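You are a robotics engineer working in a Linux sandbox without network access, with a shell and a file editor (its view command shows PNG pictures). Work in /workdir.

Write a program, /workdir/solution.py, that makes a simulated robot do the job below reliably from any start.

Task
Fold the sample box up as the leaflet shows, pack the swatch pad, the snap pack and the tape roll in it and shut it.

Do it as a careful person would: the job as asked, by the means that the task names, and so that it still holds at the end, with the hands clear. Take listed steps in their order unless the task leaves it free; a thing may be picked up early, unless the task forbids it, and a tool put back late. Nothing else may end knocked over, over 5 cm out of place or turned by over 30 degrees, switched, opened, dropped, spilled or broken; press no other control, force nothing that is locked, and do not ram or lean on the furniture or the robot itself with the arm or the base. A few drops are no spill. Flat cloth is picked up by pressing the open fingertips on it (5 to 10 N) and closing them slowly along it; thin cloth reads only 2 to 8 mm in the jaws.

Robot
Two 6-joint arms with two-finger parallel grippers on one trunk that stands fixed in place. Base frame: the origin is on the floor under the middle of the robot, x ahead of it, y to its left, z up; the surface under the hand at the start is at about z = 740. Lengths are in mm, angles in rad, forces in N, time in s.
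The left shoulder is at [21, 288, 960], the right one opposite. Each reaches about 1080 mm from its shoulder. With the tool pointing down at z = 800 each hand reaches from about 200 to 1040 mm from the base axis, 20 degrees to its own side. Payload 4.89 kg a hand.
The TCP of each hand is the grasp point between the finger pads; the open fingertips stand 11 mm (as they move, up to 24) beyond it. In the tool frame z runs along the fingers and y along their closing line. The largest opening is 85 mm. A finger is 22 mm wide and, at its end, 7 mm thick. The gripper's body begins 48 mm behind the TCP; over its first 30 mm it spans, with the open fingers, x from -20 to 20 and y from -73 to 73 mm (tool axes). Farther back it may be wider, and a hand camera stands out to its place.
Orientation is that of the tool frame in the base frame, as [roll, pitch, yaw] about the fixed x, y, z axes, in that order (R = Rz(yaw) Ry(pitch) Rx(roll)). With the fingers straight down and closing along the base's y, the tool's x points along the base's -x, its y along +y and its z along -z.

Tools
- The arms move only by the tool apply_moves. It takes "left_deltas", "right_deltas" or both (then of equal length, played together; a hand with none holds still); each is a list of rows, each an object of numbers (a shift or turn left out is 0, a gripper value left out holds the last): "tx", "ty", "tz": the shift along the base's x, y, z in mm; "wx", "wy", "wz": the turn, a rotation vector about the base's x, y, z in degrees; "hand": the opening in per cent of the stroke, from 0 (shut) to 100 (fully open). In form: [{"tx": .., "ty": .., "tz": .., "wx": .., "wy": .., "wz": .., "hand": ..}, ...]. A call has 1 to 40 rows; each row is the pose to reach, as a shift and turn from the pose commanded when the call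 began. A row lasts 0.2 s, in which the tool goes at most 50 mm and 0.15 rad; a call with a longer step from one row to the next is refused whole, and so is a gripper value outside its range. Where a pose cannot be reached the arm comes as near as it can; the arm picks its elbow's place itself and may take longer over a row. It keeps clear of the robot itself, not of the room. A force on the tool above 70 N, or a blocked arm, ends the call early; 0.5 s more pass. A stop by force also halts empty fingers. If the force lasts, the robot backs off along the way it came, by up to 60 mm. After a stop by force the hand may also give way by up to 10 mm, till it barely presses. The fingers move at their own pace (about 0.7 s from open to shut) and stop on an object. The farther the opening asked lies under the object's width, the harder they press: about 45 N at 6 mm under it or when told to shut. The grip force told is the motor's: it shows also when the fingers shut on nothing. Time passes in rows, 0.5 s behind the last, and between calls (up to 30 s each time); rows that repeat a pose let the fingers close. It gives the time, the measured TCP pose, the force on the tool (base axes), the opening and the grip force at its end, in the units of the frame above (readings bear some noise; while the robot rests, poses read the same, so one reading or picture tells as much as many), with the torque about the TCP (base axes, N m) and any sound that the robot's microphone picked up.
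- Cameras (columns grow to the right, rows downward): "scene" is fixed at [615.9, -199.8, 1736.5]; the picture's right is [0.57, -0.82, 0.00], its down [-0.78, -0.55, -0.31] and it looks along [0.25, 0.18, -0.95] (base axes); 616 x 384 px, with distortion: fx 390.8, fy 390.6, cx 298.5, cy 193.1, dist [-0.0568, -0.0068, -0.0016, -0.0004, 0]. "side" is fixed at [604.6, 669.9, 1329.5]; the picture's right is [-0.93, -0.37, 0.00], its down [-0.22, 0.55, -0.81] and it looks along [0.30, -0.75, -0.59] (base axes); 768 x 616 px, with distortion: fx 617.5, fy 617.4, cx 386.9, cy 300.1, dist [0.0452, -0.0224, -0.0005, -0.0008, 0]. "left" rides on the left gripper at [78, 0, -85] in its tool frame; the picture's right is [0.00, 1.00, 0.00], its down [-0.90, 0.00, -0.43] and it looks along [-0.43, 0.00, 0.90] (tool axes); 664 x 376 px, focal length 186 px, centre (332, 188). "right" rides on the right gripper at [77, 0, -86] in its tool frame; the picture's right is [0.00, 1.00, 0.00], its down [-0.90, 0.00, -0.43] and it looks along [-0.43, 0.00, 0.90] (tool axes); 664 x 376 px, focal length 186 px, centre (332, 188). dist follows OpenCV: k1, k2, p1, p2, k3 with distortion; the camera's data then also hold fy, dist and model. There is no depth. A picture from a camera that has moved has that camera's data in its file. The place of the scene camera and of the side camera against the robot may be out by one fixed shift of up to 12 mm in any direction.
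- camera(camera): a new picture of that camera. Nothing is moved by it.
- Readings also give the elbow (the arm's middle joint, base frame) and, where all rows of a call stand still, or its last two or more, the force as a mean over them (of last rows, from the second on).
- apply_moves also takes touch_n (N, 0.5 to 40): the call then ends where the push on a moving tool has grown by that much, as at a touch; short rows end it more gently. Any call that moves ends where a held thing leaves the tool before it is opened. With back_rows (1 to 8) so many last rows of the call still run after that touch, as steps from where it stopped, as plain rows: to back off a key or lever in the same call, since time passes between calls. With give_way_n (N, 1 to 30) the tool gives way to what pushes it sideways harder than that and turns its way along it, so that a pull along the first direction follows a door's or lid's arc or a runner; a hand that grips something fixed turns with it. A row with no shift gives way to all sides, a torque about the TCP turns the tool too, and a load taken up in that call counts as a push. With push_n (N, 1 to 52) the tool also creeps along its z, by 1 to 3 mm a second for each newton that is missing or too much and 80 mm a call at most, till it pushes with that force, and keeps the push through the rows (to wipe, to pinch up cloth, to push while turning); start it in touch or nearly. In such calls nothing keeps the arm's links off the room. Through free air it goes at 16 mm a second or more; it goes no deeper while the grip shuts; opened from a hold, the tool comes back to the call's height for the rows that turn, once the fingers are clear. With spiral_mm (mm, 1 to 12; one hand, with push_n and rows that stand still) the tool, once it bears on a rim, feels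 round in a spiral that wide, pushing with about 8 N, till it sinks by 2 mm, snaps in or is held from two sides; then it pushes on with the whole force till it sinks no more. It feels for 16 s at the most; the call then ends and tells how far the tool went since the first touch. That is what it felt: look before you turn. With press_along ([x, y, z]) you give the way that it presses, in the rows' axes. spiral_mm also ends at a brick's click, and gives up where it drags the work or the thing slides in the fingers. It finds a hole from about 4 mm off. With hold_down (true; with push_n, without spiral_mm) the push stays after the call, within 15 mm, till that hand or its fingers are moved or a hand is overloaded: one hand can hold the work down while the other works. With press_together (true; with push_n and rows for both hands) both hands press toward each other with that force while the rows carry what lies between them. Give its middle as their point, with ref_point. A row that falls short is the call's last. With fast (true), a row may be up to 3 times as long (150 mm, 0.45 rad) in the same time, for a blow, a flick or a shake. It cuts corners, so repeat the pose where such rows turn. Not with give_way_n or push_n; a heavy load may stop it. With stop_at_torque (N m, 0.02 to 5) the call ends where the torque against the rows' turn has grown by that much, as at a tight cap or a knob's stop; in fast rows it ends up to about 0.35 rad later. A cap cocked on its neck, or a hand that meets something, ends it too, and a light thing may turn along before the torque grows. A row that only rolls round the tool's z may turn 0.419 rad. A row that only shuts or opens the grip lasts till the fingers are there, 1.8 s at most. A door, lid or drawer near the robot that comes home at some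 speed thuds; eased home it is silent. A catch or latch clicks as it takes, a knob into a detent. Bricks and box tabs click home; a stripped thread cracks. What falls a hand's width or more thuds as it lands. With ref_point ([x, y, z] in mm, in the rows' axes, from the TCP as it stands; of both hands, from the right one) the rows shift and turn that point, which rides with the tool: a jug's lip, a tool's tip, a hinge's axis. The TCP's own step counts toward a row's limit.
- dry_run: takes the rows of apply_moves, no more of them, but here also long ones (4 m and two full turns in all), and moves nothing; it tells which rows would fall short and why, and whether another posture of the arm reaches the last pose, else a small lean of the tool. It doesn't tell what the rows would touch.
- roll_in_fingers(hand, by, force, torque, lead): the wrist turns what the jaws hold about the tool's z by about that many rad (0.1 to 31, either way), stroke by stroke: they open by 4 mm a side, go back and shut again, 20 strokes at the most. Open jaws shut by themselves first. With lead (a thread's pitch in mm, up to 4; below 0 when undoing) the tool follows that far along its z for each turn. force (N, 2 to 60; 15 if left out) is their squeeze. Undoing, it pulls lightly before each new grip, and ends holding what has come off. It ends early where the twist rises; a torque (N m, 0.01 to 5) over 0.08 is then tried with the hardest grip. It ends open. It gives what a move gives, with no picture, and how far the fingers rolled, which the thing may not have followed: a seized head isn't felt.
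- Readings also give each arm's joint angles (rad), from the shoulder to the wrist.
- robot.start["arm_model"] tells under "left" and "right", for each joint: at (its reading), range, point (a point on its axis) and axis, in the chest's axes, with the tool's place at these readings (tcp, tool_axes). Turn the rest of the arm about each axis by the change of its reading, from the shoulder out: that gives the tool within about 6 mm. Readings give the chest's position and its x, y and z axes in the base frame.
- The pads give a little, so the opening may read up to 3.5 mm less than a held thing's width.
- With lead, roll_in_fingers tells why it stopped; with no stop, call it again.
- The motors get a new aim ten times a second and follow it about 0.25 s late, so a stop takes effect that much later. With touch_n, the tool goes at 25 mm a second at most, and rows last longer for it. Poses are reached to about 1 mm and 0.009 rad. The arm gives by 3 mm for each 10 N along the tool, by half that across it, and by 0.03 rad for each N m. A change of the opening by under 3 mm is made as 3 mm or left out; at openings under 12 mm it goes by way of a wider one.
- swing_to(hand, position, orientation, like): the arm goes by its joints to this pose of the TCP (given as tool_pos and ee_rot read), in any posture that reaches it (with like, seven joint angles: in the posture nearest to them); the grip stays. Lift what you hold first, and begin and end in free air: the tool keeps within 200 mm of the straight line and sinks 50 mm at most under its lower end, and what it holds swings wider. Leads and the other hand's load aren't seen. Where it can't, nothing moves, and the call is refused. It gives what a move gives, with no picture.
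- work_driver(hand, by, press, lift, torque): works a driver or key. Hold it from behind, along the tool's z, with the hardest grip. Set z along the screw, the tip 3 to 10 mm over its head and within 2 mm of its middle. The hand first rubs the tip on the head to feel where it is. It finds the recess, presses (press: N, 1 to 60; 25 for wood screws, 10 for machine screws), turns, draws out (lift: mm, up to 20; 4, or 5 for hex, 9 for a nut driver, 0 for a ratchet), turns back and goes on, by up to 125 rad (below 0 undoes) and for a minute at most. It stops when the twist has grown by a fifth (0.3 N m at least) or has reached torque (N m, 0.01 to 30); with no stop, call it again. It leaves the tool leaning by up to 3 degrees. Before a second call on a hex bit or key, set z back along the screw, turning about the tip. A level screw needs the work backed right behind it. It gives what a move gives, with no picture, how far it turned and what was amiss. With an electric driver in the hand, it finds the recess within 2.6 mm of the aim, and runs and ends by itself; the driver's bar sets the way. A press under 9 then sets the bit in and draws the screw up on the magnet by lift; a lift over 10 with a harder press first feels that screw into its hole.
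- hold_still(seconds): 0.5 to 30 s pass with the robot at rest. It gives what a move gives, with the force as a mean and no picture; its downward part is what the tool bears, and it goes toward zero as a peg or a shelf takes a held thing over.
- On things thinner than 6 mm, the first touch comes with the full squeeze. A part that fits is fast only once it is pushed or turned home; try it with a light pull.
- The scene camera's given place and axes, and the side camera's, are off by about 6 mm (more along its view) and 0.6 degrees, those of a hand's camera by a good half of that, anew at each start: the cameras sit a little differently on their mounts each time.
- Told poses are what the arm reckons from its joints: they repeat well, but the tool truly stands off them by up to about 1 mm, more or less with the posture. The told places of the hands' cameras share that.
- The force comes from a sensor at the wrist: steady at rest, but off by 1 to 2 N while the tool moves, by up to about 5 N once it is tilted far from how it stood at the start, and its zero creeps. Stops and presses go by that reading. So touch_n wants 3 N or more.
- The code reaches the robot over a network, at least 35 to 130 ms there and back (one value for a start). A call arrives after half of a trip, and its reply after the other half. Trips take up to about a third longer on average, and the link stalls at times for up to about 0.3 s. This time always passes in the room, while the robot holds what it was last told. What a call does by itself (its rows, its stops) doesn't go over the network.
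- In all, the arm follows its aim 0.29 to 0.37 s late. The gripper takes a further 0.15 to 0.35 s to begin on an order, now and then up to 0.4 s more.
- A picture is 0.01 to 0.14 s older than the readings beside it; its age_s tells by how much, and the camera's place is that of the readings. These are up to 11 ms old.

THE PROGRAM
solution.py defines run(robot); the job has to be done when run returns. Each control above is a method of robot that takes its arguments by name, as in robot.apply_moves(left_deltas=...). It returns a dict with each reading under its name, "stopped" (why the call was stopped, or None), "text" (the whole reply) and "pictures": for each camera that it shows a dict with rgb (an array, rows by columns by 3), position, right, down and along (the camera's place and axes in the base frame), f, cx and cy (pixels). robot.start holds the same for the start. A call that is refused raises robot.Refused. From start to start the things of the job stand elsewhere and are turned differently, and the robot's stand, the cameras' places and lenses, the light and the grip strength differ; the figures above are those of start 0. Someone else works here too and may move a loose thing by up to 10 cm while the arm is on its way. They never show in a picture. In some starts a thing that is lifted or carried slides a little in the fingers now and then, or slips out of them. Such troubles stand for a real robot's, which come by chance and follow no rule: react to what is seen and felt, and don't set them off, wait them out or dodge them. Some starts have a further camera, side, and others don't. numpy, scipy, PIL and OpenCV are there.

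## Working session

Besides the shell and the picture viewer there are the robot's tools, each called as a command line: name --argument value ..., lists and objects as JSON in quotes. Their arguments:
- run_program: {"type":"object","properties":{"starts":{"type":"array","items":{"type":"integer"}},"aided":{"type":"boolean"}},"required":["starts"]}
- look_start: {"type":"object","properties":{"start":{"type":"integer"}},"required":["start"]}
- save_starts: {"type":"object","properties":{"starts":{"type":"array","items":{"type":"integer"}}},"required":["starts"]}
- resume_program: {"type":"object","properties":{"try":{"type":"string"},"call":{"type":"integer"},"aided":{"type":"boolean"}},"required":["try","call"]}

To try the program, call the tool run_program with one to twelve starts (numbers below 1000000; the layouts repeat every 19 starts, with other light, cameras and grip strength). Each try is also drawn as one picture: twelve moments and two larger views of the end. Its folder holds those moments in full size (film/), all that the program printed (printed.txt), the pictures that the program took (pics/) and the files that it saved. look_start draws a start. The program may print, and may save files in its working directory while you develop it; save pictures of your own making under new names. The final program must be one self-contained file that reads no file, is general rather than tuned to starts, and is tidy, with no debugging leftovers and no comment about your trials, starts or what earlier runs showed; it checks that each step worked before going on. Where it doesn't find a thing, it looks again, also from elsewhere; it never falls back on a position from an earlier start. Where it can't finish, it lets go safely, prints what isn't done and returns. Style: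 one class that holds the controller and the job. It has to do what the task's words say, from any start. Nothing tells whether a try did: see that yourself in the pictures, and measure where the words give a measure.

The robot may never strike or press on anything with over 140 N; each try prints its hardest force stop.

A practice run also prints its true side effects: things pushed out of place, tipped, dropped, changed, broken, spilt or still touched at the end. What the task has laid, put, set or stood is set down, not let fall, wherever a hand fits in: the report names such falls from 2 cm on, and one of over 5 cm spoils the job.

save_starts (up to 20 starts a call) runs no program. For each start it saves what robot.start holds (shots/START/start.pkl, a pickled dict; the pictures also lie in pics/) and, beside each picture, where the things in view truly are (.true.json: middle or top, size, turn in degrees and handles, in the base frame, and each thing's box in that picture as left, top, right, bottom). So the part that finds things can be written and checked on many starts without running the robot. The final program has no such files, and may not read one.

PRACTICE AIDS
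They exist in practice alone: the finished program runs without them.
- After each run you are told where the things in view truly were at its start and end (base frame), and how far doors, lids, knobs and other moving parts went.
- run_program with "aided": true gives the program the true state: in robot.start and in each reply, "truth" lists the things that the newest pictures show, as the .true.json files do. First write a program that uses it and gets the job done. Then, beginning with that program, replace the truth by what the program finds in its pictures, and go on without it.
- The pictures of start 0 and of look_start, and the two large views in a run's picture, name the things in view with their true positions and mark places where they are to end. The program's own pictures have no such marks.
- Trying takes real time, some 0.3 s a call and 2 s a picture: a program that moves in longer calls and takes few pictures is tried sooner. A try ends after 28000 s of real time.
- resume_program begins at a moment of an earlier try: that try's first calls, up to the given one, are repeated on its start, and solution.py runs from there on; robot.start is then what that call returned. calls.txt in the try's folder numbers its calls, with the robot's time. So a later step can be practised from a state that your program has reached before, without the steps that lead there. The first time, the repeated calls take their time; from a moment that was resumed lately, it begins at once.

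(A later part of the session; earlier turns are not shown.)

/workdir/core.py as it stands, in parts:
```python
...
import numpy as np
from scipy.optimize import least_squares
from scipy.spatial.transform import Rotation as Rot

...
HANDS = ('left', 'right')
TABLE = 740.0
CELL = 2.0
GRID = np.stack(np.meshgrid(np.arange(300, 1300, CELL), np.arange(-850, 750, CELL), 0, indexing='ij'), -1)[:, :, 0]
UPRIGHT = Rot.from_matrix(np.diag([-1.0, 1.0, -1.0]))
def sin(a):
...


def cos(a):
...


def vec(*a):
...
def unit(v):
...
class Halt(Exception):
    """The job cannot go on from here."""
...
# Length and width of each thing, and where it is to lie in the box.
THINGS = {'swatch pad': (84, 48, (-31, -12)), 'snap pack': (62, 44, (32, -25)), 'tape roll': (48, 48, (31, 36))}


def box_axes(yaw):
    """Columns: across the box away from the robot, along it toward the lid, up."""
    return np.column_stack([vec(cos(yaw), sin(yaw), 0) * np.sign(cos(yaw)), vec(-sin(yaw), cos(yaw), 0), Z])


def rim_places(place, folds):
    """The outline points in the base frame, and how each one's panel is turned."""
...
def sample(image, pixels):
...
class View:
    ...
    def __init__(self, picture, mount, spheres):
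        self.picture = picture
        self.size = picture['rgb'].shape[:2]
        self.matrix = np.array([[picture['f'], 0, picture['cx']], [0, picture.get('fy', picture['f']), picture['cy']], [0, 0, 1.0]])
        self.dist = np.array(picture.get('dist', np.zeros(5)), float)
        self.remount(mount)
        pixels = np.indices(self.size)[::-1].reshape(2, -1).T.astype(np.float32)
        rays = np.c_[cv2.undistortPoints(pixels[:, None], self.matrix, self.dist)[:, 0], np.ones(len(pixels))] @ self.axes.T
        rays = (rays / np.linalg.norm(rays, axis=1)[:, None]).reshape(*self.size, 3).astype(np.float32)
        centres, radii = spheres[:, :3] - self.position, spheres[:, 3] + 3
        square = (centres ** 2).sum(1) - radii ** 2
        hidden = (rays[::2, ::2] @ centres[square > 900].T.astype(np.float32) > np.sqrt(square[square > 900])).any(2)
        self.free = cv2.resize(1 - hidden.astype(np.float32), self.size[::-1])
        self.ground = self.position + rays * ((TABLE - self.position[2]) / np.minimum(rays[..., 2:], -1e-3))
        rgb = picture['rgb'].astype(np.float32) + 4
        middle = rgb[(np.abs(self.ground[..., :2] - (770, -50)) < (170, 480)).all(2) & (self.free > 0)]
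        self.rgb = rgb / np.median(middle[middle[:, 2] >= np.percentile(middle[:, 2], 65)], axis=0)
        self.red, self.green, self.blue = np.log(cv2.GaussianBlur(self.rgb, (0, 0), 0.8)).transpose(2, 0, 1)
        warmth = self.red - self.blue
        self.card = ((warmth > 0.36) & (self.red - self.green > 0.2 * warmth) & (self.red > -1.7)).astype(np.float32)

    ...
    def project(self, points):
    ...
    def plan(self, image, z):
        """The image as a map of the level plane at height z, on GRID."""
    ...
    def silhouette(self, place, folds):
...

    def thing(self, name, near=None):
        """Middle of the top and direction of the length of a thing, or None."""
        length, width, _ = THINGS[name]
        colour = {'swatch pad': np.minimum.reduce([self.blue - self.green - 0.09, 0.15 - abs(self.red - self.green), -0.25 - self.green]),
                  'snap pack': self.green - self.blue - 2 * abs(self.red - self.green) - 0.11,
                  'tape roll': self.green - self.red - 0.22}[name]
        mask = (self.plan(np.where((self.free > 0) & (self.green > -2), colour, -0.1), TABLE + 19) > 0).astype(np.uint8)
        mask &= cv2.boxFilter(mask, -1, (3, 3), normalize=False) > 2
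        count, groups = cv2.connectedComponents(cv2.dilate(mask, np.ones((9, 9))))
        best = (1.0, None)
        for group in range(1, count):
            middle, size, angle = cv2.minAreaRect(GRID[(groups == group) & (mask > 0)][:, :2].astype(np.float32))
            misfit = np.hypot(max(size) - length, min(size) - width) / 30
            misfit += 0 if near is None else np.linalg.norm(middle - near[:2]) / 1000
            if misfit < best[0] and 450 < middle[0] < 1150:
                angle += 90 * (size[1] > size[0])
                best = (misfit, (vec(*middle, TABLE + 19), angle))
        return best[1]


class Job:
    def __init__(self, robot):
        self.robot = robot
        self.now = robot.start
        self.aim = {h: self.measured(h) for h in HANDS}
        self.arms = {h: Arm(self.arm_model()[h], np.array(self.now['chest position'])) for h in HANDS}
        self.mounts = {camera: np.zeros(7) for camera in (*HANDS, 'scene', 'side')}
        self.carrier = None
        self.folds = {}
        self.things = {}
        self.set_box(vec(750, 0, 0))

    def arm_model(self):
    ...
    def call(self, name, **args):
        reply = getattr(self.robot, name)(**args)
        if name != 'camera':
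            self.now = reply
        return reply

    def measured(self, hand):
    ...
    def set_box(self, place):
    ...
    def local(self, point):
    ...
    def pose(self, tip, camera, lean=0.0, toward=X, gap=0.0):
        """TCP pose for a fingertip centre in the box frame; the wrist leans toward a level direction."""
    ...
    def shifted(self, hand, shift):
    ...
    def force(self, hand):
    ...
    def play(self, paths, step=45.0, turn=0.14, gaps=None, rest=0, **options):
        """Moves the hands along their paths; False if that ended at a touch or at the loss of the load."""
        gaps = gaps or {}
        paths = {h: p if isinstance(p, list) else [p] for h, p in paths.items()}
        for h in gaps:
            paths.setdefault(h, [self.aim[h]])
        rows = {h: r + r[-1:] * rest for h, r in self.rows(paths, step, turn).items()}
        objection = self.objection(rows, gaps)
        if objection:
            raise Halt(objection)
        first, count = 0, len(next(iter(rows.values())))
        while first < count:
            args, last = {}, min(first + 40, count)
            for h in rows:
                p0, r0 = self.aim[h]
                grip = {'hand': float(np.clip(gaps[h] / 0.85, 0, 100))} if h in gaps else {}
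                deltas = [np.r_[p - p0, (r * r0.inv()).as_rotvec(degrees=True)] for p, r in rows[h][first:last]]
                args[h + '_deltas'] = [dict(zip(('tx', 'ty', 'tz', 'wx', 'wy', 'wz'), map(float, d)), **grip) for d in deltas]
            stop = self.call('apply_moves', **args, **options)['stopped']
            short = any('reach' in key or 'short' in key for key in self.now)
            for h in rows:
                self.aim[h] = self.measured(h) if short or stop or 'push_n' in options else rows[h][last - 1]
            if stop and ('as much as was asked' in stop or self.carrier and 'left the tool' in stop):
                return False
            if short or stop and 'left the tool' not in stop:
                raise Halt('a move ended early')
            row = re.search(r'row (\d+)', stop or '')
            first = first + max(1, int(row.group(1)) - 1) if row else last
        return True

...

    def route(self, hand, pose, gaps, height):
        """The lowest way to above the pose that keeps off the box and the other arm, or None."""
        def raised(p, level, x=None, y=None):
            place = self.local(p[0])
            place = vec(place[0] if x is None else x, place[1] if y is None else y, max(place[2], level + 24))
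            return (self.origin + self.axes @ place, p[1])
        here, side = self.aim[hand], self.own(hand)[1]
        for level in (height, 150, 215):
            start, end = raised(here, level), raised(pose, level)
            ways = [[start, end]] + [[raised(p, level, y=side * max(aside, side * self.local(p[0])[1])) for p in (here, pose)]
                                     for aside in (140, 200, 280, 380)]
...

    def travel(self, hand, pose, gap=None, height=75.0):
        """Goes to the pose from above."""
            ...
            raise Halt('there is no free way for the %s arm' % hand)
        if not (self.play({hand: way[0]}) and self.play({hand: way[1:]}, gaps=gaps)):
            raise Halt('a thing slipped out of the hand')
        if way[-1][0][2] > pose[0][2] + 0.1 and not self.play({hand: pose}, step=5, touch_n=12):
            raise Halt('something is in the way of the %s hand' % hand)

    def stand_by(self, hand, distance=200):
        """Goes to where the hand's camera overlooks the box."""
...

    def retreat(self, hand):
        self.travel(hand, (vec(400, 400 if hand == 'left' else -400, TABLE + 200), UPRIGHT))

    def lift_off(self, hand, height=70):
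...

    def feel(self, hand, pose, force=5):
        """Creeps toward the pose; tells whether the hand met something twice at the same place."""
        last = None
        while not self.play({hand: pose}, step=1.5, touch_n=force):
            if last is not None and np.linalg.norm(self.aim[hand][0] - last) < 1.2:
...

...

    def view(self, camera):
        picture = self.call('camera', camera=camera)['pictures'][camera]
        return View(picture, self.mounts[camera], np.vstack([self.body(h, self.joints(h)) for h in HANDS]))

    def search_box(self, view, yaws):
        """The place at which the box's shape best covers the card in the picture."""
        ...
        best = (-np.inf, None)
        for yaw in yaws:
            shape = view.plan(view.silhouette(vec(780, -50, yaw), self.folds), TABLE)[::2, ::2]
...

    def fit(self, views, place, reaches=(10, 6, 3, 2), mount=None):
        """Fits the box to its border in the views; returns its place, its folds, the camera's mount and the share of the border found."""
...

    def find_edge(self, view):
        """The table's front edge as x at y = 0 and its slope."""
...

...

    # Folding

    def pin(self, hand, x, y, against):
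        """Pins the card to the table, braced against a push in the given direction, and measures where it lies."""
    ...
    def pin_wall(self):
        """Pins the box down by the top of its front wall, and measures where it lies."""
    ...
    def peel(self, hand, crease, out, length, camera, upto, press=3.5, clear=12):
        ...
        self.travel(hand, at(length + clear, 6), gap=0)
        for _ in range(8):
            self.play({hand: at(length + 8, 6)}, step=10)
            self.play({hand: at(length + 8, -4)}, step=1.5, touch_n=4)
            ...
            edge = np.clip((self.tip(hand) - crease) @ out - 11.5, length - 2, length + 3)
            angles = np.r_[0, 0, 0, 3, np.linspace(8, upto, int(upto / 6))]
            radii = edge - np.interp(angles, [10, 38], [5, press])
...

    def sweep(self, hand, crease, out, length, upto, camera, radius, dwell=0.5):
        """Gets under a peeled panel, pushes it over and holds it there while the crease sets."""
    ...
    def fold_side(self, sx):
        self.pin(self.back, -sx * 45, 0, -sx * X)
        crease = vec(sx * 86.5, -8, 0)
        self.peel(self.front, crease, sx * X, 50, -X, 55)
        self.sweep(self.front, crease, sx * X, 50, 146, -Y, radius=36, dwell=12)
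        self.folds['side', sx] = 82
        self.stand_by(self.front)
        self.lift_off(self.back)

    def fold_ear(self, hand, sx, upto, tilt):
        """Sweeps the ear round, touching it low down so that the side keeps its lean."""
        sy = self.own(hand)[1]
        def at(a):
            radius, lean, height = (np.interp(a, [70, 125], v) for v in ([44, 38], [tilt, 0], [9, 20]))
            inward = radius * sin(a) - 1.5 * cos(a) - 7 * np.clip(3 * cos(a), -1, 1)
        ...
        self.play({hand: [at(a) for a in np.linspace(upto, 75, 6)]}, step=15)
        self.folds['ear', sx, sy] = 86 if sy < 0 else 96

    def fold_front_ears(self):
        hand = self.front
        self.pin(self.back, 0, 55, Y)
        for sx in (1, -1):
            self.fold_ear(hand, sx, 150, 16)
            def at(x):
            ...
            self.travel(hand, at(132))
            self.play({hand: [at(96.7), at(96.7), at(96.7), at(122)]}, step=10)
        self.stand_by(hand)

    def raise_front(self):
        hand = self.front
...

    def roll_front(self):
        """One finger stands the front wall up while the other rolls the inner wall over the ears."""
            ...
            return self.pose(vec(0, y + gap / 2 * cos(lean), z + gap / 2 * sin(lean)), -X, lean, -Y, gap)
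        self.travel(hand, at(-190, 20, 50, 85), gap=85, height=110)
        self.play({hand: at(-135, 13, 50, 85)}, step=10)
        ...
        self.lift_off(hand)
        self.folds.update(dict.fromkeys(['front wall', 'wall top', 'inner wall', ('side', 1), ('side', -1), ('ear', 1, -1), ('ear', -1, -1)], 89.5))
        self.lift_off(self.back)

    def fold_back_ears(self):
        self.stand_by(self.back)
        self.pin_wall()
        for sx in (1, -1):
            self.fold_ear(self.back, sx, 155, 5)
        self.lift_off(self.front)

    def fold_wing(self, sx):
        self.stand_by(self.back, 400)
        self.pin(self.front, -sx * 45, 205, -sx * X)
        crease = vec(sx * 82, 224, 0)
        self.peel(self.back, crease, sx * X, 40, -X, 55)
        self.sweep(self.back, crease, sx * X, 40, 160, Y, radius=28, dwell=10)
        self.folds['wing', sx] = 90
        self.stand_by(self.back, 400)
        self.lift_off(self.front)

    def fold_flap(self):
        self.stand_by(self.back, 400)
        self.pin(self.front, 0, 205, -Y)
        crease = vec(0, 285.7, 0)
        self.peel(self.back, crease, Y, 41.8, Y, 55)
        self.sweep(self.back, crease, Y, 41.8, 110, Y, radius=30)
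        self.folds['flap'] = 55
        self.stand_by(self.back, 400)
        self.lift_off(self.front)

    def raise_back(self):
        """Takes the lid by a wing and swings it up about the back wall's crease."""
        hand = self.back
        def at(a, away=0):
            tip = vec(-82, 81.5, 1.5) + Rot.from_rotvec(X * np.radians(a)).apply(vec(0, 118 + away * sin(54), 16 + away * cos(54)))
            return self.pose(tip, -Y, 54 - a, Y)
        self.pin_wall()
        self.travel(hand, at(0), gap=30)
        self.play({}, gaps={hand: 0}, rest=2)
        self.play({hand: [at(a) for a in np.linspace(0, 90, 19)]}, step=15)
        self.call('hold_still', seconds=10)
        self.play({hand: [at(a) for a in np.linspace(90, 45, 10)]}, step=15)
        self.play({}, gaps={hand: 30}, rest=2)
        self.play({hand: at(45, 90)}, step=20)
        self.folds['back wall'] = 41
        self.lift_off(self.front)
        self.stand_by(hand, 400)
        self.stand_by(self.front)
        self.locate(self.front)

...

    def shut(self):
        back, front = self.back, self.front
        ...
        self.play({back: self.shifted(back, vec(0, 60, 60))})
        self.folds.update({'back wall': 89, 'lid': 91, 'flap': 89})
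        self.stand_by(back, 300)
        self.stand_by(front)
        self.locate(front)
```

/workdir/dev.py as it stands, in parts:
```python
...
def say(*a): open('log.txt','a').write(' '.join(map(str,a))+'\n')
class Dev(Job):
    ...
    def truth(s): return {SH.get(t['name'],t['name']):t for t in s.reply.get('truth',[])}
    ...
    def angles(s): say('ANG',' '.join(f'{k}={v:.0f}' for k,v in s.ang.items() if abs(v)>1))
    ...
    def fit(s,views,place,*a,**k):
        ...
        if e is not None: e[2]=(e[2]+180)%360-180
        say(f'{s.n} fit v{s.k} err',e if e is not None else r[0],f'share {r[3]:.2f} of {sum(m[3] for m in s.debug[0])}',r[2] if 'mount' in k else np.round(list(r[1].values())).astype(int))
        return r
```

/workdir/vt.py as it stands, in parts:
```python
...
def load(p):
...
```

```bash
cd /workdir && cp core.py core_v2.py && python3 - <<'E'
s=open('core.py').read()
def rep(a,b,n=1):
    global s
    assert s.count(a)>=1,a
    s=s.replace(a,b)
def between(a,b,new):
    global s
    i=s.index(a); j=s.index(b,i) if b else len(s)
    s=s[:i]+new+s[j:]
rep("from scipy.optimize import least_squares\n","from scipy.spatial import cKDTree\n")
rep("'snap pack': (62, 44, (32, -25)), 'tape roll': (48, 48, (31, 36))","'snap pack': (62, 44, (32, -26)), 'tape roll': (50, 50, (31, 37))")
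rep('''        self.rgb = rgb / np.median(middle[middle[:, 2] >= np.percentile(middle[:, 2], 65)], axis=0)
''','''        level = np.percentile(middle[:, 2], 85)
        table = middle[middle[:, 2] > 0.72 * level]
        table = table[table.max(1) <= max(250, np.percentile(table.max(1), 5))]
        self.rgb = rgb / np.median(table / table[:, 2:], axis=0) / np.float32(level)
''')
rep('''    def thing(self, name, near=None):''','''    def room(self):
        """How far each place of GRID is from anything that is not bare table."""
        rough = cv2.morphologyEx(np.dstack([self.red, self.blue]), cv2.MORPH_GRADIENT, np.ones((3, 3))).max(2)
        bare = (rough < 0.12) & (self.green > -0.7) & (np.abs(self.red - self.blue) < 0.2)
        return CELL * cv2.distanceTransform((self.plan(bare * self.free, TABLE) > 0.5).astype(np.uint8), cv2.DIST_L2, 5)

    def thing(self, name, near=None):''')
rep("self.folds = {}\n        self.things","self.clicks = 0\n        self.folds = {}\n        self.things")
rep('''            self.now = reply
        return reply''','''            self.now = reply
        self.clicks += str(reply.get('heard')).count('click')
        return reply''')
rep('False if that ended at a touch or at the loss of the load."""','False if that ended at a touch."""')
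rep('''            if stop and ('as much as was asked' in stop or self.carrier and 'left the tool' in stop):
                return False
''','''            if stop and 'as much as was asked' in stop:
                return False
            if stop and 'left the tool' in stop and self.carrier:
                self.carrier = None
                raise Halt('it slipped out of the hand')
''')
rep('''        if not (self.play({hand: way[0]}) and self.play({hand: way[1:]}, gaps=gaps)):
            raise Halt('a thing slipped out of the hand')
''','''        if np.linalg.norm(way[0][0] - self.aim[hand][0]) > 1:
            self.play({hand: way[0]}, step=15 if hand == self.carrier else 45)
        self.play({hand: way[1:]}, gaps=gaps)
''')
rep('''    def view(self, camera):
''','''    def view(self, camera):
        self.call('hold_still', seconds=0.5)
''')
between("    def find_edge(","    # Folding",'''    def find_edge(self, view, slopes):
        """The table's front edge as x at y = 0 and its slope."""
        ys, xs = np.arange(-450, 400, 10.0), np.arange(440, 740, 1.0)
        pixels = view.project(np.stack(np.broadcast_arrays(xs, ys[:, None], TABLE), -1))
        blue, usable = sample(view.rgb[..., 2], pixels), sample(view.free * (1 - view.silhouette(self.place, self.folds)), pixels) > 0.9
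        rise = np.clip(blue[:, 8:] - blue[:, :-8], 0, None) * usable[:, 8:] * usable[:, :-8] * (blue[:, :-8] < 0.7)
        columns = np.clip(np.arange(rise.shape[1]) + np.round(slopes[:, None, None] * ys[:, None]).astype(int), 0, rise.shape[1] - 1)
        scores = rise[np.arange(len(ys))[:, None], columns].mean(1)
        i, j = np.unravel_index(scores.argmax(), scores.shape)
        if scores[i, j] < 0.05:
            raise Halt("the table's edge is not to be seen")
        return xs[j + 4], slopes[i]

    def locate(self, camera):
        """Measures the box anew; tells how far it was from where it was believed to be."""
        view = self.view(camera)
        place, folds, _, share = self.fit([view], self.place)
        if share < 0.6:
            place, folds, _, share = self.fit([view], self.search_box(view)[1])
        if share < 0.5:
            raise Halt('the box does not look as it should')
        moved = np.linalg.norm((place - self.place) * (1, 1, 2))
        self.set_box(place)
        self.folds, self.seen = folds, view
        return moved

    def confirm(self, hand, folds):
        """Checks that these creases show as folded rather than as flat."""
        before, self.folds = self.folds, {**self.folds, **folds}
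        self.locate(hand)
        view = self.seen
        for name in folds:
            change = view.silhouette(self.place, self.folds) - view.silhouette(self.place, {**self.folds, name: 0})
            self.debug = name, (change * (2 * view.card - 1) * view.free).sum(), (abs(change) * view.free).sum()
            self.report()
            if (change * (2 * view.card - 1) * view.free).sum() < -50:
                self.folds = before
                raise Halt('a fold has not taken')

    def calibrate(self, hand):
        """Finds how the hand's camera sits on its mount from several views of the flat blank."""
        views = []
        for camera, tip, lean in ((Y, (-30, 30, 150), 0), (-X, (40, 70, 130), 15), (-Y, (-30, 110, 90), 0)):
            self.travel(hand, self.pose(vec(*tip), camera, lean, -X), gap=85)
            views.append(self.view(hand))
        self.stand_by(hand)
        views.append(self.view(hand))
        place, _, mount, share = self.fit(views, self.search_box(views[1])[1], mount=np.zeros(7))
        if share < 0.75:
            raise Halt('the blank does not look as it should')
        self.mounts[hand] = mount
        self.set_box(place)

    def looks(self):
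        """Views of the table: from the fixed cameras, then from the hands at one place after another."""
        for hand in HANDS:
            self.retreat(hand)
        for camera in self.fixed_cameras:
            yield self.view(camera)
        for x, y in ((720, 100), (750, 350), (700, 550)):
            for hand, side in zip(HANDS, (1, -1)):
                self.travel(hand, (vec(x, side * y, TABLE + 220), UPRIGHT), gap=85)
                view = self.view(hand)
                self.retreat(hand)
                yield view

    def survey(self):
        """Finds the box, the table's edge and the things roughly."""
        for view in self.looks():
            score, place = self.search_box(view, 40 if self.folds else 180)
            if score > 0.55:
                self.set_box(self.fit([view], place, mount=np.zeros(7))[0])
                self.edge, self.seen = self.find_edge(view, np.arange(-0.25, 0.25, 0.004)), view
                self.things = {name: view.thing(name) or self.things.get(name) for name in THINGS}
                return
        raise Halt('the box is not to be seen')

    def find(self, name):
        """Brings a hand over the thing and measures it from there; returns that hand."""
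        looks = self.looks()
        while True:
            for _ in range(4):
                if not self.things[name]:
                    break
                spot = self.things[name][0]
                hand, idle = HANDS if spot[1] > 0 else HANDS[::-1]
                home = self.home(hand, spot)
                self.retreat(idle)
                self.travel_to_any(hand, [self.pose(self.local(spot) + Z * 75 + home * back, home, lean, home)
                                          for back, lean in ((-45, 0), (-5, 0), (15, 15), (35, 30))], gap=85)
                self.things[name] = self.view(hand).thing(name, spot)
                self.report(name)
                if self.things[name] and np.linalg.norm(self.things[name][0] - spot) < 25:
                    return hand
            view = next(looks, None)
            if view is None:
                raise Halt('the %s is not to be seen' % name)
            self.things[name] = view.thing(name)

    # Setting the blank right

    def berth(self):
        """The place at which the box lies along the table's edge, in good reach of both arms."""
        x, slope = self.edge
        y, yaw = -80 * np.sign(self.axes[1, 1]), -np.degrees(np.arctan(slope))
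        return vec(x + slope * y + 100, y, yaw + 180 * round((self.place[2] - yaw) / 180))

    def make_room(self):
        """Puts aside the things that lie where the blank is to slide or where the fingers are to work."""
        for _ in range(6):
            self.survey()
            goal = self.berth()
            needed = [rim_places(self.place + (goal - self.place) * share, self.folds)[0] for share in np.linspace(0.2, 1, 9)]
            needed = cKDTree(np.vstack(needed + [WORK_SPOTS @ box_axes(goal[2]).T + goal])[:, :2])
            name = next((n for n, seen in self.things.items() if seen and not self.inside(seen[0])
                         and needed.query(seen[0][:2])[0] < THINGS[n][0] / 2 + 25), None)
            if not name:
                return
            depth = GRID[..., 0] - self.edge[0] - self.edge[1] * GRID[..., 1]
            room = np.where((depth > 60) & (depth < 330) & (GRID[..., 0] < 920), np.minimum(self.seen.room(), 85), 0)[::4, ::4].ravel()
            spots = GRID[::4, ::4].reshape(-1, 3)
            room = np.minimum(room, needed.query(spots[:, :2], distance_upper_bound=150)[0] - 25)
            spot = spots[np.argmax(room - 0.1 * np.linalg.norm((spots - self.things[name][0])[:, :2], axis=1))]
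            self.take(name)
            camera = self.axes.T @ self.aim[self.carrier][1].apply(X)
            self.set_down(name, self.local(spot)[:2], [unit(camera * (1, 1, 0)), -X], 36)
        raise Halt('there is no room on the table')

    def drag(self, goal):
        """Slides the blank to a new place under two fingertips."""
        turn = Rot.from_rotvec(-Y * np.radians(15)) * UPRIGHT
        def at(hand, share, h):
            x, y, yaw = self.place + (goal - self.place) * share
            reach = 175 if hand == self.back else -20
            return (vec(x - reach * sin(yaw), y + reach * cos(yaw), TABLE + h) - turn.apply(vec(11, 0, 24)), turn)
        depth = {}
        self.stand_by(self.back, 300)
        for hand in (self.front, self.back):
            self.travel(hand, at(hand, 0, 12), gap=0)
            self.feel(hand, at(hand, 0, -5))
            depth[hand] = self.aim[hand][0][2] - at(hand, 0, 0)[0][2] - 4.5
        self.play({h: at(h, 0, depth[h]) for h in HANDS}, step=2)
        score, place = self.search_box(self.view('scene'))
        self.debug = 'under fingers', score, place - self.place
        self.report()
        if score > 0.25 and np.linalg.norm((place - self.place) * (1, 1, 2)) > 40:
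            raise Halt('the blank has been moved')
        self.play({h: [at(h, share, depth[h]) for share in np.linspace(0, 1, 6)] for h in HANDS}, step=10, rest=1)
        self.play({h: [at(h, 1, 8), at(h, 1, 130)] for h in HANDS}, step=25)
        self.set_box(goal)

    def square_up(self):
        """Brings the blank to its berth by the front hand's camera."""
        for _ in range(6):
            self.stand_by(self.front)
            self.locate(self.front)
            if self.place[0] - self.berth()[0] < 40:
                self.travel(self.front, self.pose(vec(-50, -250, 130), -X))
                self.edge = self.find_edge(self.view(self.front), vec(self.edge[1]))
            if np.all(np.abs(self.berth() - self.place) < (5, 15, 2)):
                return
            self.drag(self.berth())
        raise Halt('the blank does not slide')

    def set_up(self):
        self.make_room()
        if np.linalg.norm(self.berth() - self.place) > 15:
            self.drag(self.berth())
        for hand, idle in ((self.back, self.front), (self.front, self.back)):
            self.stand_by(idle, 330)
            self.calibrate(hand)
        self.square_up()

''')
rep('''    def search_box(self, view, yaws):''','''    def search_box(self, view, span=40):''')
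rep("for yaw in yaws:","for yaw in self.place[2] + np.arange(-span, span + 1, 4):")
rep('''

def box_axes''','''
# The outermost places at which fingertips come down beside the blank.
WORK_SPOTS = np.array([(172, -8, 0), (160, 224, 0), (140, -135, 0), (135, 135, 0), (0, -225, 0), (0, 367, 0)], float)


def box_axes''')
rep('''    def stand_by(self''','''    def travel_to_any(self, hand, poses, gap=None, height=75.0):
        gaps = {} if gap is None else {hand: gap}
        self.travel(hand, next((pose for pose in poses if self.route(hand, pose, gaps, height)), poses[0]), gap, height)

    def stand_by(self''')
rep('''        self.travel(hand, (vec(400, 400 if hand == 'left' else -400, TABLE + 200), UPRIGHT))
''','''        place = vec(400, 400 if hand == 'left' else -400, TABLE + 200)
        if np.linalg.norm(self.aim[hand][0] - place) > 10:
            self.travel(hand, (place, UPRIGHT))
''')
rep('''    def route(self''','''    def home(self, hand, point):
        """The level direction from a point of the base frame toward the hand's shoulder."""
        return unit(self.axes.T @ (vec(60, 420 if hand == 'left' else -420, point[2]) - point))

    def route(self''')
# peel: slow rows
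rep("angles = np.r_[0, 0, 0, 3, np.linspace(8, upto, int(upto / 6))]","angles = np.r_[0, 0, np.arange(0, 30, 1.5 / (1 + attempt % 3)), np.arange(30, upto + 1, 2.5)]")
rep("        for _ in range(8):\n            self.play({hand: at(length + 8, 6)}","        for attempt in range(6):\n            self.play({hand: at(length + 8, 6)}")
rep('''        self.pin(self.back, -sx * 45, 0, -sx * X)
''','''        self.stand_by(self.front)
        self.pin(self.back, -sx * 45, 0, -sx * X)
''')
rep('''        self.folds['side', sx] = 82
        self.stand_by(self.front)
        self.lift_off(self.back)
''','''        self.stand_by(self.front)
        self.lift_off(self.back)
        self.confirm(self.front, {('side', sx): 82})
''')
rep("        self.folds['ear', sx, sy] = 86 if sy < 0 else 96\n","")
rep('''at(122)]}, step=10)
        self.stand_by(hand)
''','''at(122)]}, step=10)
            self.stand_by(hand)
            self.confirm(hand, {('ear', sx, -1): 86})
''')
between("    def fold_front_ears","        for sx in (1, -1):\n            self.fold_ear(hand",'''    def pin_base(self):
        """Pins the base for the work at the front, unless it is still held."""
        if self.force(self.back)[2] < 20:
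            self.stand_by(self.front)
            self.pin(self.back, 0, 55, Y)

    def fold_front_ears(self):
        hand = self.front
        self.pin_base()
''')
between("    def raise_front","    def roll_front",'''    def bend_inner_wall(self):
        hand = self.front
        self.pin_base()
        self.peel(hand, vec(0, -134, 0), -Y, 52.5, -Y, 68, press=0.7)
        self.sweep(hand, vec(0, -134, 0), -Y, 52.5, 125, -Y, radius=28)
        self.stand_by(hand)
        self.confirm(hand, {'wall top': 54})

    def raise_front(self):
        hand = self.front
        self.pin_base()
        self.peel(hand, vec(0, -81.5, 0), -Y, 52.6, -Y, 72, clear=35)
        self.stand_by(hand)
        self.confirm(hand, {'front wall': 34})

''')
rep('''        self.travel(hand, at(-190, 20, 50, 85)''','''        self.pin_base()
        self.travel(hand, at(-190, 20, 50, 85)''')
between("        self.folds.update(dict.fromkeys(['front wall'","    def fold_wing",'''        if self.clicks < 2:
            raise Halt('the tabs have not clicked home')
        self.lift_off(self.back)
        self.stand_by(hand)
        self.confirm(hand, dict.fromkeys([*self.folds, 'inner wall'], 89.5))

    def fold_back_ears(self):
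        self.stand_by(self.back)
        self.pin_wall()
        for sx in (1, -1):
            self.fold_ear(self.back, sx, 155, 5)
            self.stand_by(self.back)
            self.confirm(self.back, {('ear', sx, 1): 96})
        self.lift_off(self.front)

''')
rep('''        self.folds['wing', sx] = 90
        self.stand_by(self.back, 400)
        self.lift_off(self.front)
''','''        self.stand_by(self.back, 400)
        self.lift_off(self.front)
        self.confirm(self.back, {('wing', sx): 90})
''')
rep('''        self.folds['flap'] = 55
        self.stand_by(self.back, 400)
        self.lift_off(self.front)
''','''        self.stand_by(self.back, 400)
        self.lift_off(self.front)
        self.confirm(self.back, {'flap': 55})
''')
rep('''        self.pin_wall()
        self.travel(hand, at(0), gap=30)
        self.play({}, gaps={hand: 0}, rest=2)
''','''        self.stand_by(self.front)
        self.stand_by(hand, 300)
        self.pin_wall()
        self.travel(hand, at(0), gap=30)
        self.play({}, gaps={hand: 0}, rest=2)
        if not 1 < self.now[hand + '_finger_gap'] < 6:
            raise Halt('the wing is not between the fingers')
''')
between("        self.folds['back wall'] = 41","    def shut",'''        self.lift_off(self.front)
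        self.stand_by(hand, 400)
        self.stand_by(self.front)
        self.confirm(self.front, {'back wall': 41})

    # Packing

    def inside(self, point):
        return 'inner wall' in self.folds and np.all(np.abs(self.local(point)[:2]) < 80)

    def slide(self, hand, name, shift, lean):
        """Slides a thing under a fingertip."""
        spot, angle = self.things[name]
        home = self.home(hand, spot)
        def at(share, h):
            tip = self.local(spot) + shift * share + 7 * (sin(lean) * Z - cos(lean) * home * (lean > 0)) + Z * h
            return self.pose(tip, np.cross(home, Z) if lean else home, lean, home)
        self.travel(hand, at(0, 12), gap=0, height=45)
        if not self.feel(hand, at(0, -10)):
            return
        depth = self.aim[hand][0][2] - at(0, 0)[0][2] - 2.5
        self.play({hand: [at(0, depth), at(0, depth), at(1, depth), at(1, depth), at(1, 50)]}, step=8)
        self.things[name] = (spot + self.axes @ shift, angle)

    def take(self, name):
        """Grips the thing by its long sides, after drawing it nearer if it lies too far off."""
        length, width, _ = THINGS[name]
        for _ in range(6):
            hand = self.find(name)
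            spot, angle = self.things[name]
            home = self.home(hand, spot)
            turns = angle + np.arange(0, 360, 180 if length > width else 30)
            cameras = sorted((self.axes.T @ vec(cos(a), sin(a), 0) for a in turns), key=lambda camera: -camera @ home)
            grips = [self.pose(self.local(spot) - Z * 14, camera, gap=width) for camera in cameras]
            grip = next((grip for grip in grips if self.route(hand, grip, {}, 40)), None)
            if not grip:
                self.slide(hand, name, 70 * home, 35)
                continue
            self.travel(hand, grip, gap=width + 22, height=40)
            self.play({}, gaps={hand: width - 6}, rest=2)
            if width - 4.5 < self.now[hand + '_finger_gap'] < width + 5:
                self.carrier = hand
                return
            self.play({}, gaps={hand: 85})
        raise Halt('the %s cannot be gripped' % name)

    def release(self):
        """Lowers what is carried till it touches, and lets go of it."""
        hand = self.carrier
        self.feel(hand, self.shifted(hand, Z * (2 - self.tip(hand)[2])), step=4)
        self.carrier = None
        self.play({}, gaps={hand: self.now[hand + '_finger_gap'] + 10}, rest=2)
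        self.play({hand: self.shifted(hand, 70 * Z)}, step=15)

    def set_down(self, name, spot, cameras, height):
        hand = self.carrier
        poses = [self.pose(vec(*spot, height), camera, gap=THINGS[name][1]) for camera in cameras]
        self.travel_to_any(hand, sorted(poses, key=lambda pose: (pose[1] * self.aim[hand][1].inv()).magnitude()), height=height)
        self.things[name] = (self.origin + self.axes @ vec(*spot, 19), 0)
        self.release()

    def pack(self, name):
        slot = THINGS[name][2]
        for _ in range(5):
            hand = self.find(name)
            spot = self.things[name][0]
            miss = vec(*slot, 19) - self.local(spot)
            if np.linalg.norm(miss) < 10:
                return
            if self.inside(spot):
                self.slide(hand, name, miss, 0)
            else:
                self.take(name)
                self.set_down(name, slot, (Y, -Y), 68)
        raise Halt('the %s does not come to lie in the box' % name)

''')
rep("def feel(self, hand, pose, force=5):","def feel(self, hand, pose, step=1.5):")
rep("step=1.5, touch_n=force)","step=step, touch_n=5)")
rep('''        self.pin_wall()
        self.travel(back, upper''','''        self.stand_by(front)
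        self.stand_by(back, 400)
        self.locate(front)
        self.pin_wall()
        self.travel(back, upper''')
between("        self.folds.update({'back wall': 89, 'lid'",None,'''        self.folds.update({'back wall': 89, 'lid': 91, 'flap': 89})
        self.stand_by(back, 300)
        self.stand_by(front)
        self.confirm(front, {'lid': 91, 'flap': 89, ('wing', 1): 89, ('wing', -1): 89})

    # The job

    def let_go(self):
        """Sets down what is carried and lifts both hands off the work."""
        for hand in HANDS:
            try:
                if hand == self.carrier:
                    self.release()
                elif 1.5 < self.now[hand + '_finger_gap'] < 25:
                    self.play({}, gaps={hand: 32}, rest=2)
                self.lift_off(hand, max(5, 130 - self.tip(hand)[2]))
            except (Halt, self.robot.Refused) as reason:
                print('The %s hand cannot be lifted: %s.' % (hand, reason))

    def recover(self):
        """Finds the box again after a failed step, and brings it back to its berth while its lid lies flat."""
        if 'back wall' in self.folds:
            self.survey()
            self.stand_by(self.front)
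            self.locate(self.front)
        else:
            self.make_room()
            self.square_up()

    def steps(self):
        return [('set the blank right', self.set_up),
                ('fold up the near side', self.fold_side, -1),
                ('fold up the far side', self.fold_side, 1),
                ('fold in the front ears', self.fold_front_ears),
                ('bend the inner wall', self.bend_inner_wall),
                ('raise the front wall', self.raise_front),
                ('roll in the inner wall', self.roll_front),
                ('fold in the back ears', self.fold_back_ears),
                ('fold the far wing', self.fold_wing, 1),
                ('fold the near wing', self.fold_wing, -1),
                ('fold the flap', self.fold_flap),
                ('raise the back wall', self.raise_back),
                *[('pack the ' + name, self.pack, name) for name in THINGS],
                ('shut the lid', self.shut)]

    def run(self):
        steps, failures = self.steps(), 0
        while steps and failures < 5:
            title, step, *args = steps[0]
            try:
                if failures and step != self.set_up:
                    self.recover()
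                step(*args)
                steps, failures = steps[1:], 0
            except (Halt, self.robot.Refused) as reason:
                print('Could not %s: %s.' % (title, reason))
                failures += 1
                self.let_go()
        print('Not done: %s.' % ', '.join(step[0] for step in steps) if steps else 'The box is folded, packed and shut.')


def run(robot):
    Job(robot).run()
''')
rep("        self.carrier = None\n        self.clicks","        self.fixed_cameras = [camera for camera in ('scene', 'side') if camera in robot.start.get('pictures', ()) or camera == 'scene']\n        self.carrier = None\n        self.clicks")
open('core.py','w').write(s)
E
cat >> dev.py <<'E'
    def report(s,name=None):
        if name:
            t=s.truth().get(name); f=s.things[name]
            if f and t: say(f'{s.n} v{s.k}',name,'at',t['centre'],'err',f[0][:2]-t['centre'][:2],round((f[1]-t['yaw']+90)%180-90))
            else: say(f'{s.n} v{s.k}',name,f,t and t['centre'])
        elif s.debug[0]=='under fingers' or s.debug[1]<0.6*s.debug[2] or s.debug[2]<150: say('  ',*[np.round(x,2) if not isinstance(x,(str,tuple)) else x for x in s.debug])
    KEEP=('mounts','folds','things','place','edge','clicks')
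    def restore(s,run,i):
        import glob
        d=pickle.load(open(glob.glob(f'/workdir/runs/{run}*/state{i}.pkl')[0],'rb')); s.__dict__.update(d); s.set_box(s.place); s.first=i
    def steps(s):
        def wrap(i,title,f,a):
            def g():
                pickle.dump({k:getattr(s,k,None) for k in s.KEEP+('n',)},open(f'state{i}.pkl','wb')); say(f'== {i} {title} from call {s.n} t={s.now["time_s"]:.0f}'); b=dict(s.ang)
                try: f(*a)
                except Exception as e:
                    import traceback
                    say('!!',s.n,repr(e),[(x.name,x.lineno) for x in traceback.extract_tb(e.__traceback__)[1:]]); s.angles(); s.fails=getattr(s,'fails',0)+1
                    if s.fails>getattr(s,'allow',0): raise SystemError('stop')
                    raise
                say('    ->',' '.join(f'{k}={v:.0f}' for k,v in s.ang.items() if abs(v-b.get(k,0))>1.5))
            return g
        L=[(t,wrap(i,t,f,a)) for i,(t,f,*a) in enumerate(super().steps())]
        s.set_up=L[0][1]
        return L[getattr(s,'first',0):getattr(s,'upto',99)]
    def peel(s,*a,**k):
        n=s.n; super().peel(*a,**k)
        if s.n-n>12: say('   peel calls',s.n-n)
E
python3 - <<'E'
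s=open('/workdir/dev.py').read()
s=s.replace("        say(f'{s.n} fit v","        if 'mount' in k or r[3]<0.85 or (e is not None and np.abs(e*(1,1,3)).max()>1.8): say(f'{s.n} fit v")
open('/workdir/dev.py','w').write(s)
E
cat > solution.py <<'E'
import sys; sys.path.insert(0,'/workdir')
from dev import *
def run(robot):
    d=Dev(robot); d.quiet=True; d.run(); d.angles()
E
cp solution.py full_dev.py; python3 -c "import solution"
```

```text
(no output)
```

run_program --starts '[5]' --aided true

```text
start 5: the program crashed; ended at 1027 s after 423 calls; force stops 0; side effects: none; picture: runs/049_start5/film.png
truly, at the start (base frame, mm): sample box middle [711.0, -153.0, 741.0], turned 1.0 degrees; swatch pad middle [892.0, 331.0, 749.0], turned 13.0 degrees; sample box inside top [710.0, -151.0, 743.0], turned 1.0 degrees; snap pack middle [946.0, -335.0, 749.0], turned -39.0 degrees; tape roll middle [912.0, -209.0, 750.0], turned 45.0 degrees; sample box inner wall middle [713.0, -317.0, 741.0], turned to -0.0 degrees (shut 90.0, open 0.0); sample box left front ear middle [600.0, -262.0, 741.0], turned to -0.0 degrees (shut 90.0, open 0.0); sample box wall top middle [712.0, -289.0, 741.0], turned to -0.0 degrees (shut 90.0, open 0.0); sample box front wall middle [712.0, -260.0, 741.0], turned to -0.0 degrees (shut 90.0, open 0.0); sample box lid flap middle [706.0, 154.0, 741.0], turned to 0.0 degrees (shut 90.0, open 0.0); sample box lid middle [707.0, 57.0, 741.0], turned to 0.0 degrees (shut 90.0, open 0.0); sample box left lid wing middle [606.0, 58.0, 741.0], turned to 0.0 degrees (shut 90.0, open 0.0); sample box left side middle [598.0, -154.0, 741.0], turned to 0.0 degrees (shut 90.0, open 0.0); sample box right front ear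 middle [824.0, -258.0, 741.0], turned to -0.0 degrees (shut 90.0, open 0.0); sample box right lid wing middle [809.0, 61.0, 741.0], turned to 0.0 degrees (shut 90.0, open 0.0); sample box back wall middle [709.0, -45.0, 741.0], turned to -0.0 degrees (shut 90.0, open 0.0)
truly, at the end (base frame, mm): sample box middle [630.0, -78.0, 741.0], turned -2.0 degrees; swatch pad middle [848.0, 333.0, 749.0], turned 53.0 degrees; sample box inside top [630.0, -77.0, 743.0], turned -2.0 degrees; snap pack middle [946.0, -335.0, 749.0], turned -39.0 degrees; tape roll middle [912.0, -209.0, 750.0], turned 45.0 degrees; sample box lid flap middle [637.0, 171.0, 879.0], turned to 54.5 degrees (shut 90.0, open 0.0); sample box right lid wing middle [717.0, 97.0, 833.0], turned to 91.5 degrees (shut 90.0, open 0.0); sample box lid middle [636.0, 108.0, 815.0], turned to -0.9 degrees (shut 90.0, open 0.0); sample box left front ear middle [570.0, -155.0, 767.0], turned to 89.6 degrees (shut 90.0, open 0.0); sample box left lid wing middle [553.0, 102.0, 833.0], turned to 90.0 degrees (shut 90.0, open 0.0); sample box wall top middle [628.0, -157.0, 793.0], turned to 90.1 degrees (shut 90.0, open 0.0); sample box right back ear middle [691.0, -4.0, 767.0], turned to 93.5 degrees (shut 90.0, open 0.0); sample box back wall middle [633.0, 24.0, 756.0], turned to 35.5 degrees (shut 90.0, open 0.0); sample box front wall middle [628.0, -160.0, 767.0], turned to 89.4 degrees (shut 90.0, open 0.0); sample box inner wall middle [628.0, -153.0, 767.0], turned to 89.1 degrees (shut 90.0, open 0.0); sample box left side middle [543.0, -76.0, 767.0], turned to 89.3 degrees (shut 90.0, open 0.0)
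truly, parts that move: sample box inner wall turns from 90 (shut) to 0 (open) degrees: -0 at the start, -0.5 to 108.9 on the way, 89.1 at the end; sample box left front ear turns from 90 (shut) to 0 (open) degrees: -0 at the start, -8.6 to 143.6 on the way, 89.6 at the end; sample box wall top turns from 90 (shut) to 0 (open) degrees: -0 at the start, -0 to 111.3 on the way, 90.1 at the end; sample box front wall turns from 90 (shut) to 0 (open) degrees: -0 at the start, -0 to 90.8 on the way, 89.4 at the end; sample box lid flap turns from 90 (shut) to 0 (open) degrees: 0 at the start, 0 to 105.9 on the way, 54.5 at the end; sample box lid turns from 90 (shut) to 0 (open) degrees: 0 at the start, -0.9 to 6.4 on the way, -0.9 at the end; sample box left lid wing turns from 90 (shut) to 0 (open) degrees: 0 at the start, 0 to 154.7 on the way, 90 at the end; sample box left side turns from 90 (shut) to 0 (open) degrees: 0 at the start, 0 to 138.7 on the way, 89.3 at the end
Traceback (most recent call last):
  File "/workdir/dev.py", line 76, in g
    try: f(*a)
         ~^^^^
  File "/workdir/core.py", line 947, in pack
    self.set_down(name, slot, (Y, -Y), 68)
    ~~~~~~~~~~~~~^^^^^^^^^^^^^^^^^^^^^^^^^
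  File "/workdir/core.py", line 931, in set_down
    self.travel_to_any(hand, sorted(poses, key=lambda pose: (pose[1] * self.aim[hand][1].inv()).magnitude()), height=height)
    ~~~~~~~~~~~~~~~~~~^^^^^^^^^^^^^^^^^^^^^^^^^^^^^^^^^^^^^^^^^^^^^^^^^^^^^^^^^^^^^^^^^^^^^^^^^^^^^^^^^^^^^^^^^^^^^^^^^^^^^^
  File "/workdir/core.py", line 436, in travel_to_any
    self.travel(hand, next((pose for pose in poses if self.route(hand, pose, gaps, height)), poses[0]), gap, height)
    ~~~~~~~~~~~^^^^^^^^^^^^^^^^^^^^^^^^^^^^^^^^^^^^^^^^^^^^^^^^^^^^^^^^^^^^^^^^^^^^^^^^^^^^^^^^^^^^^^^^^^^^^^^^^^^^^
  File "/workdir/core.py", line 430, in travel
    self.play({hand: way[1:]}, gaps=gaps)
    ~~~~~~~~~^^^^^^^^^^^^^^^^^^^^^^^^^^^^
  File "/workdir/core.py", line 387, in play
    raise Halt('it slipped out of the hand')
core.Halt: it slipped out of the hand

During handling of the above exception, another exception occurred:

Traceback (most recent call last):
  File "solution.py", line 4, in run
    d=Dev(robot); d.quiet=True; d.run(); d.angles()
                                ~~~~~^^
  File "/workdir/core.py", line 1033, in run
    step(*args)
    ~~~~^^^^^^^
  File "/workdir/dev.py", line 80, in g
    if s.fails>getattr(s,'allow',0): raise SystemError('stop')
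                                     ^^^^^^^^^^^^^^^^^^^^^^^^^
SystemError: stop
```

```bash
cd /workdir && ./L
```

```text
/workdir/runs/049_start5
== 0 set the blank right from call 0 t=0
4 fit v1 err [-1.  -1.2  0.4] share 0.99 of 231 [ 0.   1.5 12.1 -0.2  0.  -0.   0.5]
   under fingers 0.51 [2.3 3.9 0. ]
31 fit v6 err [ 0.1  0.  -0.1] share 0.98 of 600 [ 1.5  0.1 -4.  -0.3  0.  -0.   0.5]
44 fit v10 err [-0.6 -0.6  0.1] share 0.99 of 449 [-2.2 -0.5  5.9 -0.1 -0.5  0.3  0.5]
   under fingers 0.51 [1.7 2.2 0. ]
   under fingers 0.51 [-1.4  4.   0. ]
    -> 
== 1 fold up the near side from call 90 t=166
    -> Ls=82
== 2 fold up the far side from call 115 t=236
   peel calls 16
    -> Rs=82
== 3 fold in the front ears from call 149 t=326
    -> Lfe=85 Rfe=84
== 4 bend the inner wall from call 184 t=418
201 fit v26 err [-0.4  1.6 -0.1] share 0.83 of 138 [84 83 86 86 60]
    -> WT=59
== 5 raise the front wall from call 201 t=459
214 fit v27 err [-0.8  0.6  0.1] share 0.68 of 146 [84 82 86 86 60 36]
    -> FW=36
== 6 roll in the inner wall from call 214 t=491
224 l[1 44 8]F[-1 5 34] R[1 -67 41]F[-2 -2 2]g32 WT=98 IW=14 Rfe=94 Lfe=94 Ls=91 Rs=91 STOP stopped in row 4 (right hand): the held thing left the tool; the commanded pose is now the measured one
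232 l[1 43 8]F[-1 4 34] R[-1 -79 55]F[0 -1 2] STOP touch [heard: click, click]
   wall top 22.0 22.0
   inner wall 0.0 0.0
    -> IW=89 Lfe=90 WT=90 FW=89 Ls=89 Rfe=90 Rs=89
== 7 fold in the back ears from call 238 t=542
    -> Lbe=96 Rbe=94
== 8 fold the far wing from call 265 t=620
   peel calls 47
    -> Rw=92
== 9 fold the near wing from call 329 t=803
    -> Lw=92
== 10 fold the flap from call 355 t=870
   peel calls 16
    -> Flap=56
== 11 raise the back wall from call 389 t=946
411 fit v39 err [-1.   0.1  0.5] share 0.80 of 167 [91 90 88 87 90 90 90 96 96 94 95 57 39]
    -> Lw=90 BW=36
== 12 pack the swatch pad from call 411 t=1004
415 v40 swatch pad at [892.0, 331.0, 749.0] err [0.2 0.8] 0
418 v41 swatch pad at [892.0, 331.0, 749.0] err [0.1 0.7] 0
423 L[190 416 69]F[0 0 0]g41 STOP stopped in row 9 (left hand): the held thing left the tool; the commanded pose is now the measured one
!! 423 Halt('it slipped out of the hand') [('pack', 947), ('set_down', 931), ('travel_to_any', 436), ('travel', 430), ('play', 387)]
ANG IW=89 Lfe=90 WT=90 FW=89 Ls=89 Rfe=90 Rs=89 Lbe=96 Flap=54 Lw=90 BW=36 Rw=92 Rbe=94
    ~~~~^^^^^^^
  File "/workdir/dev.py", line 80, in g
    if s.fails>getattr(s,'allow',0): raise SystemError('stop')
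                                     ^^^^^^^^^^^^^^^^^^^^^^^^^
SystemError: stop
```

```bash
cd /workdir && ./FL 419 423; ./FL 124 142; ./FL 339 386 | head -50 | cut -c1-70
```

```text
419 L[254 415 47]F[0 0 1]g70
420 L[254 416 9]F[0 0 0]g70
421 L[254 416 4]F[0 0 0]g48
422 L[254 416 70]F[0 -1 -1]g48
423 L[190 416 69]F[0 0 0]g41 STOP stopped in row 9 (left hand): the held thing left the tool; the commanded pose is now the measured one
124 cameright
125 R[159 -7 74]F[0 0 0] box(1,2,-0.2)
126 R[159 -8 6]F[0 0 0] box(1,2,-0.3)
127 R[155 -8 6]F[0 0 0] box(1,2,-0.3)
128 R[155 -8 0]F[1 0 1] box(1,2,-0.2) STOP touch
129 R[149 -8 0]F[2 0 0] box(1,2,-0.2) STOP touch
130 R[149 -8 0]F[2 0 0] box(1,2,-0.2) STOP touch
131 R[125 -8 39]F[0 0 0] box(1,2,-0.3) Rs=2
132 R[159 -8 49]F[0 0 -1] box(1,2,-0.3)
133 R[160 -8 5]F[0 0 0] box(1,2,-0.3)
134 R[156 -8 5]F[0 0 0] box(1,2,-0.3)
135 R[155 -8 0]F[0 0 1] box(1,2,-0.4) STOP touch
136 R[149 -8 1]F[3 0 1] box(1,2,-0.4) STOP touch
137 R[149 -8 1]F[3 0 1] box(1,2,-0.4) STOP touch
138 R[143 -9 21]F[11 -1 1] box(1,2,-0.3) Rs=27
139 R[128 -8 41]F[8 0 4] box(1,2,-0.3) Rs=55
140 R[159 -8 49]F[0 1 0] box(1,2,-0.3) Rs=25
141 R[151 -8 4]F[0 0 0] box(1,2,-0.4)
142 R[67 -9 26]F[6 0 4] box(1,2,-0.4) Rs=137 Rfe=-4 Rbe=-4
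339 L[-146 224 74]F[-1 -1 0] box(-1,-2,-0.3)
340 L[-145 224 5]F[-1 -1 0] box(-1,-2,-0.2)
341 L[-141 223 6]F[-1 0 0] box(-1,-2,-0.2)
342 L[-142 224 -4]F[-1 0 1] box(-1,-2,-0.2)
343 L[-136 224 -4]F[-3 -1 0] box(-1,-2,-0.2) STOP touch
344 L[-136 224 -4]F[-3 -1 1] box(-1,-2,-0.2) STOP touch
345 L[-116 224 28]F[-8 -1 3] box(-1,-2,-0.3) Lw=58
346 L[-145 224 40]F[-1 -1 -1] box(-1,-2,-0.3) Lw=27
347 L[-137 224 4]F[-1 -1 0] box(-1,-2,-0.3)
348 L[-64 224 13]F[-3 -1 4] box(-1,-2,-0.3) Lw=155
349 hold box(-1,-2,-0.3)
350 L[-129 224 40]F[0 0 0] box(-1,-2,-0.3) Lw=92
351 L[-129 224 75]F[-1 -2 0] box(-1,-2,-0.3)
352 L[25 400 129]F[0 -1 0] box(-1,-2,-0.3)
353 R[41 212 60]F[0 -1 0] box(-3,-3,-0.1)
354 hold box(-3,-3,-0.1)
355 cameleft box(-3,-3,-0.1)
356 L[26 400 129]F[-1 0 0]
357 R[43 214 79]F[0 -1 0]
358 R[0 214 79]F[0 -1 0]
359 R[0 214 15]F[0 -1 0]
360 R[0 214 9]F[0 0 1] STOP touch
361 R[0 214 9]F[-8 -4 34]
362 R[0 214 8]F[-5 -4 36]
363 hold
364 cameleft
365 L[1 350 75]F[0 0 0] box(-1,-2,-0.1)
366 L[0 350 6]F[-1 -1 0] box(-1,-2,-0.1)
367 L[0 346 5]F[-1 -1 1] box(-1,-2,-0.1)
368 L[1 346 0]F[0 0 2] box(-1,-2,-0.1) STOP touch
369 L[0 338 0]F[0 0 0] box(-1,-2,-0.1) STOP touch
370 L[0 338 0]F[-1 0 0] box(-1,-2,-0.1) STOP touch
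371 L[0 318 31]F[-1 0 0] box(-1,-2,-0.1)
372 L[0 350 42]F[-1 0 0] box(-1,-2,-0.1)
373 L[-1 350 6]F[0 -1 1] box(-1,-2,-0.1)
374 L[-1 347 7]F[-2 0 0] box(-1,-2,-0.1)
375 L[-1 347 0]F[-1 0 2] box(-1,-2,-0.1) STOP touch
376 L[0 338 0]F[-1 0 0] box(-1,-2,-0.2) STOP touch
377 L[0 338 0]F[0 0 0] box(-1,-2,-0.2) STOP touch
378 L[1 335 17]F[-1 12 1] box(-1,-2,-0.2) Flap=23
379 L[1 319 32]F[0 4 2] box(-1,-2,-0.2) Flap=57
380 L[0 350 42]F[-1 -1 0] box(-1,-2,-0.2) Flap=26
381 L[0 346 4]F[0 -1 1] box(-1,-2,-0.2)
382 L[0 288 30]F[-1 3 1] box(-1,-2,-0.2) Flap=106 clear=8
383 hold box(-1,-2,-0.2) clear=8
384 L[0 338 40]F[-1 -1 1] box(-1,-2,-0.2) Flap=56 clear=8
385 L[0 339 75]F[-1 -1 0] box(-1,-2,-0.2)
386 L[25 400 130]F[-1 0 1] box(-1,-2,-0.2)
```

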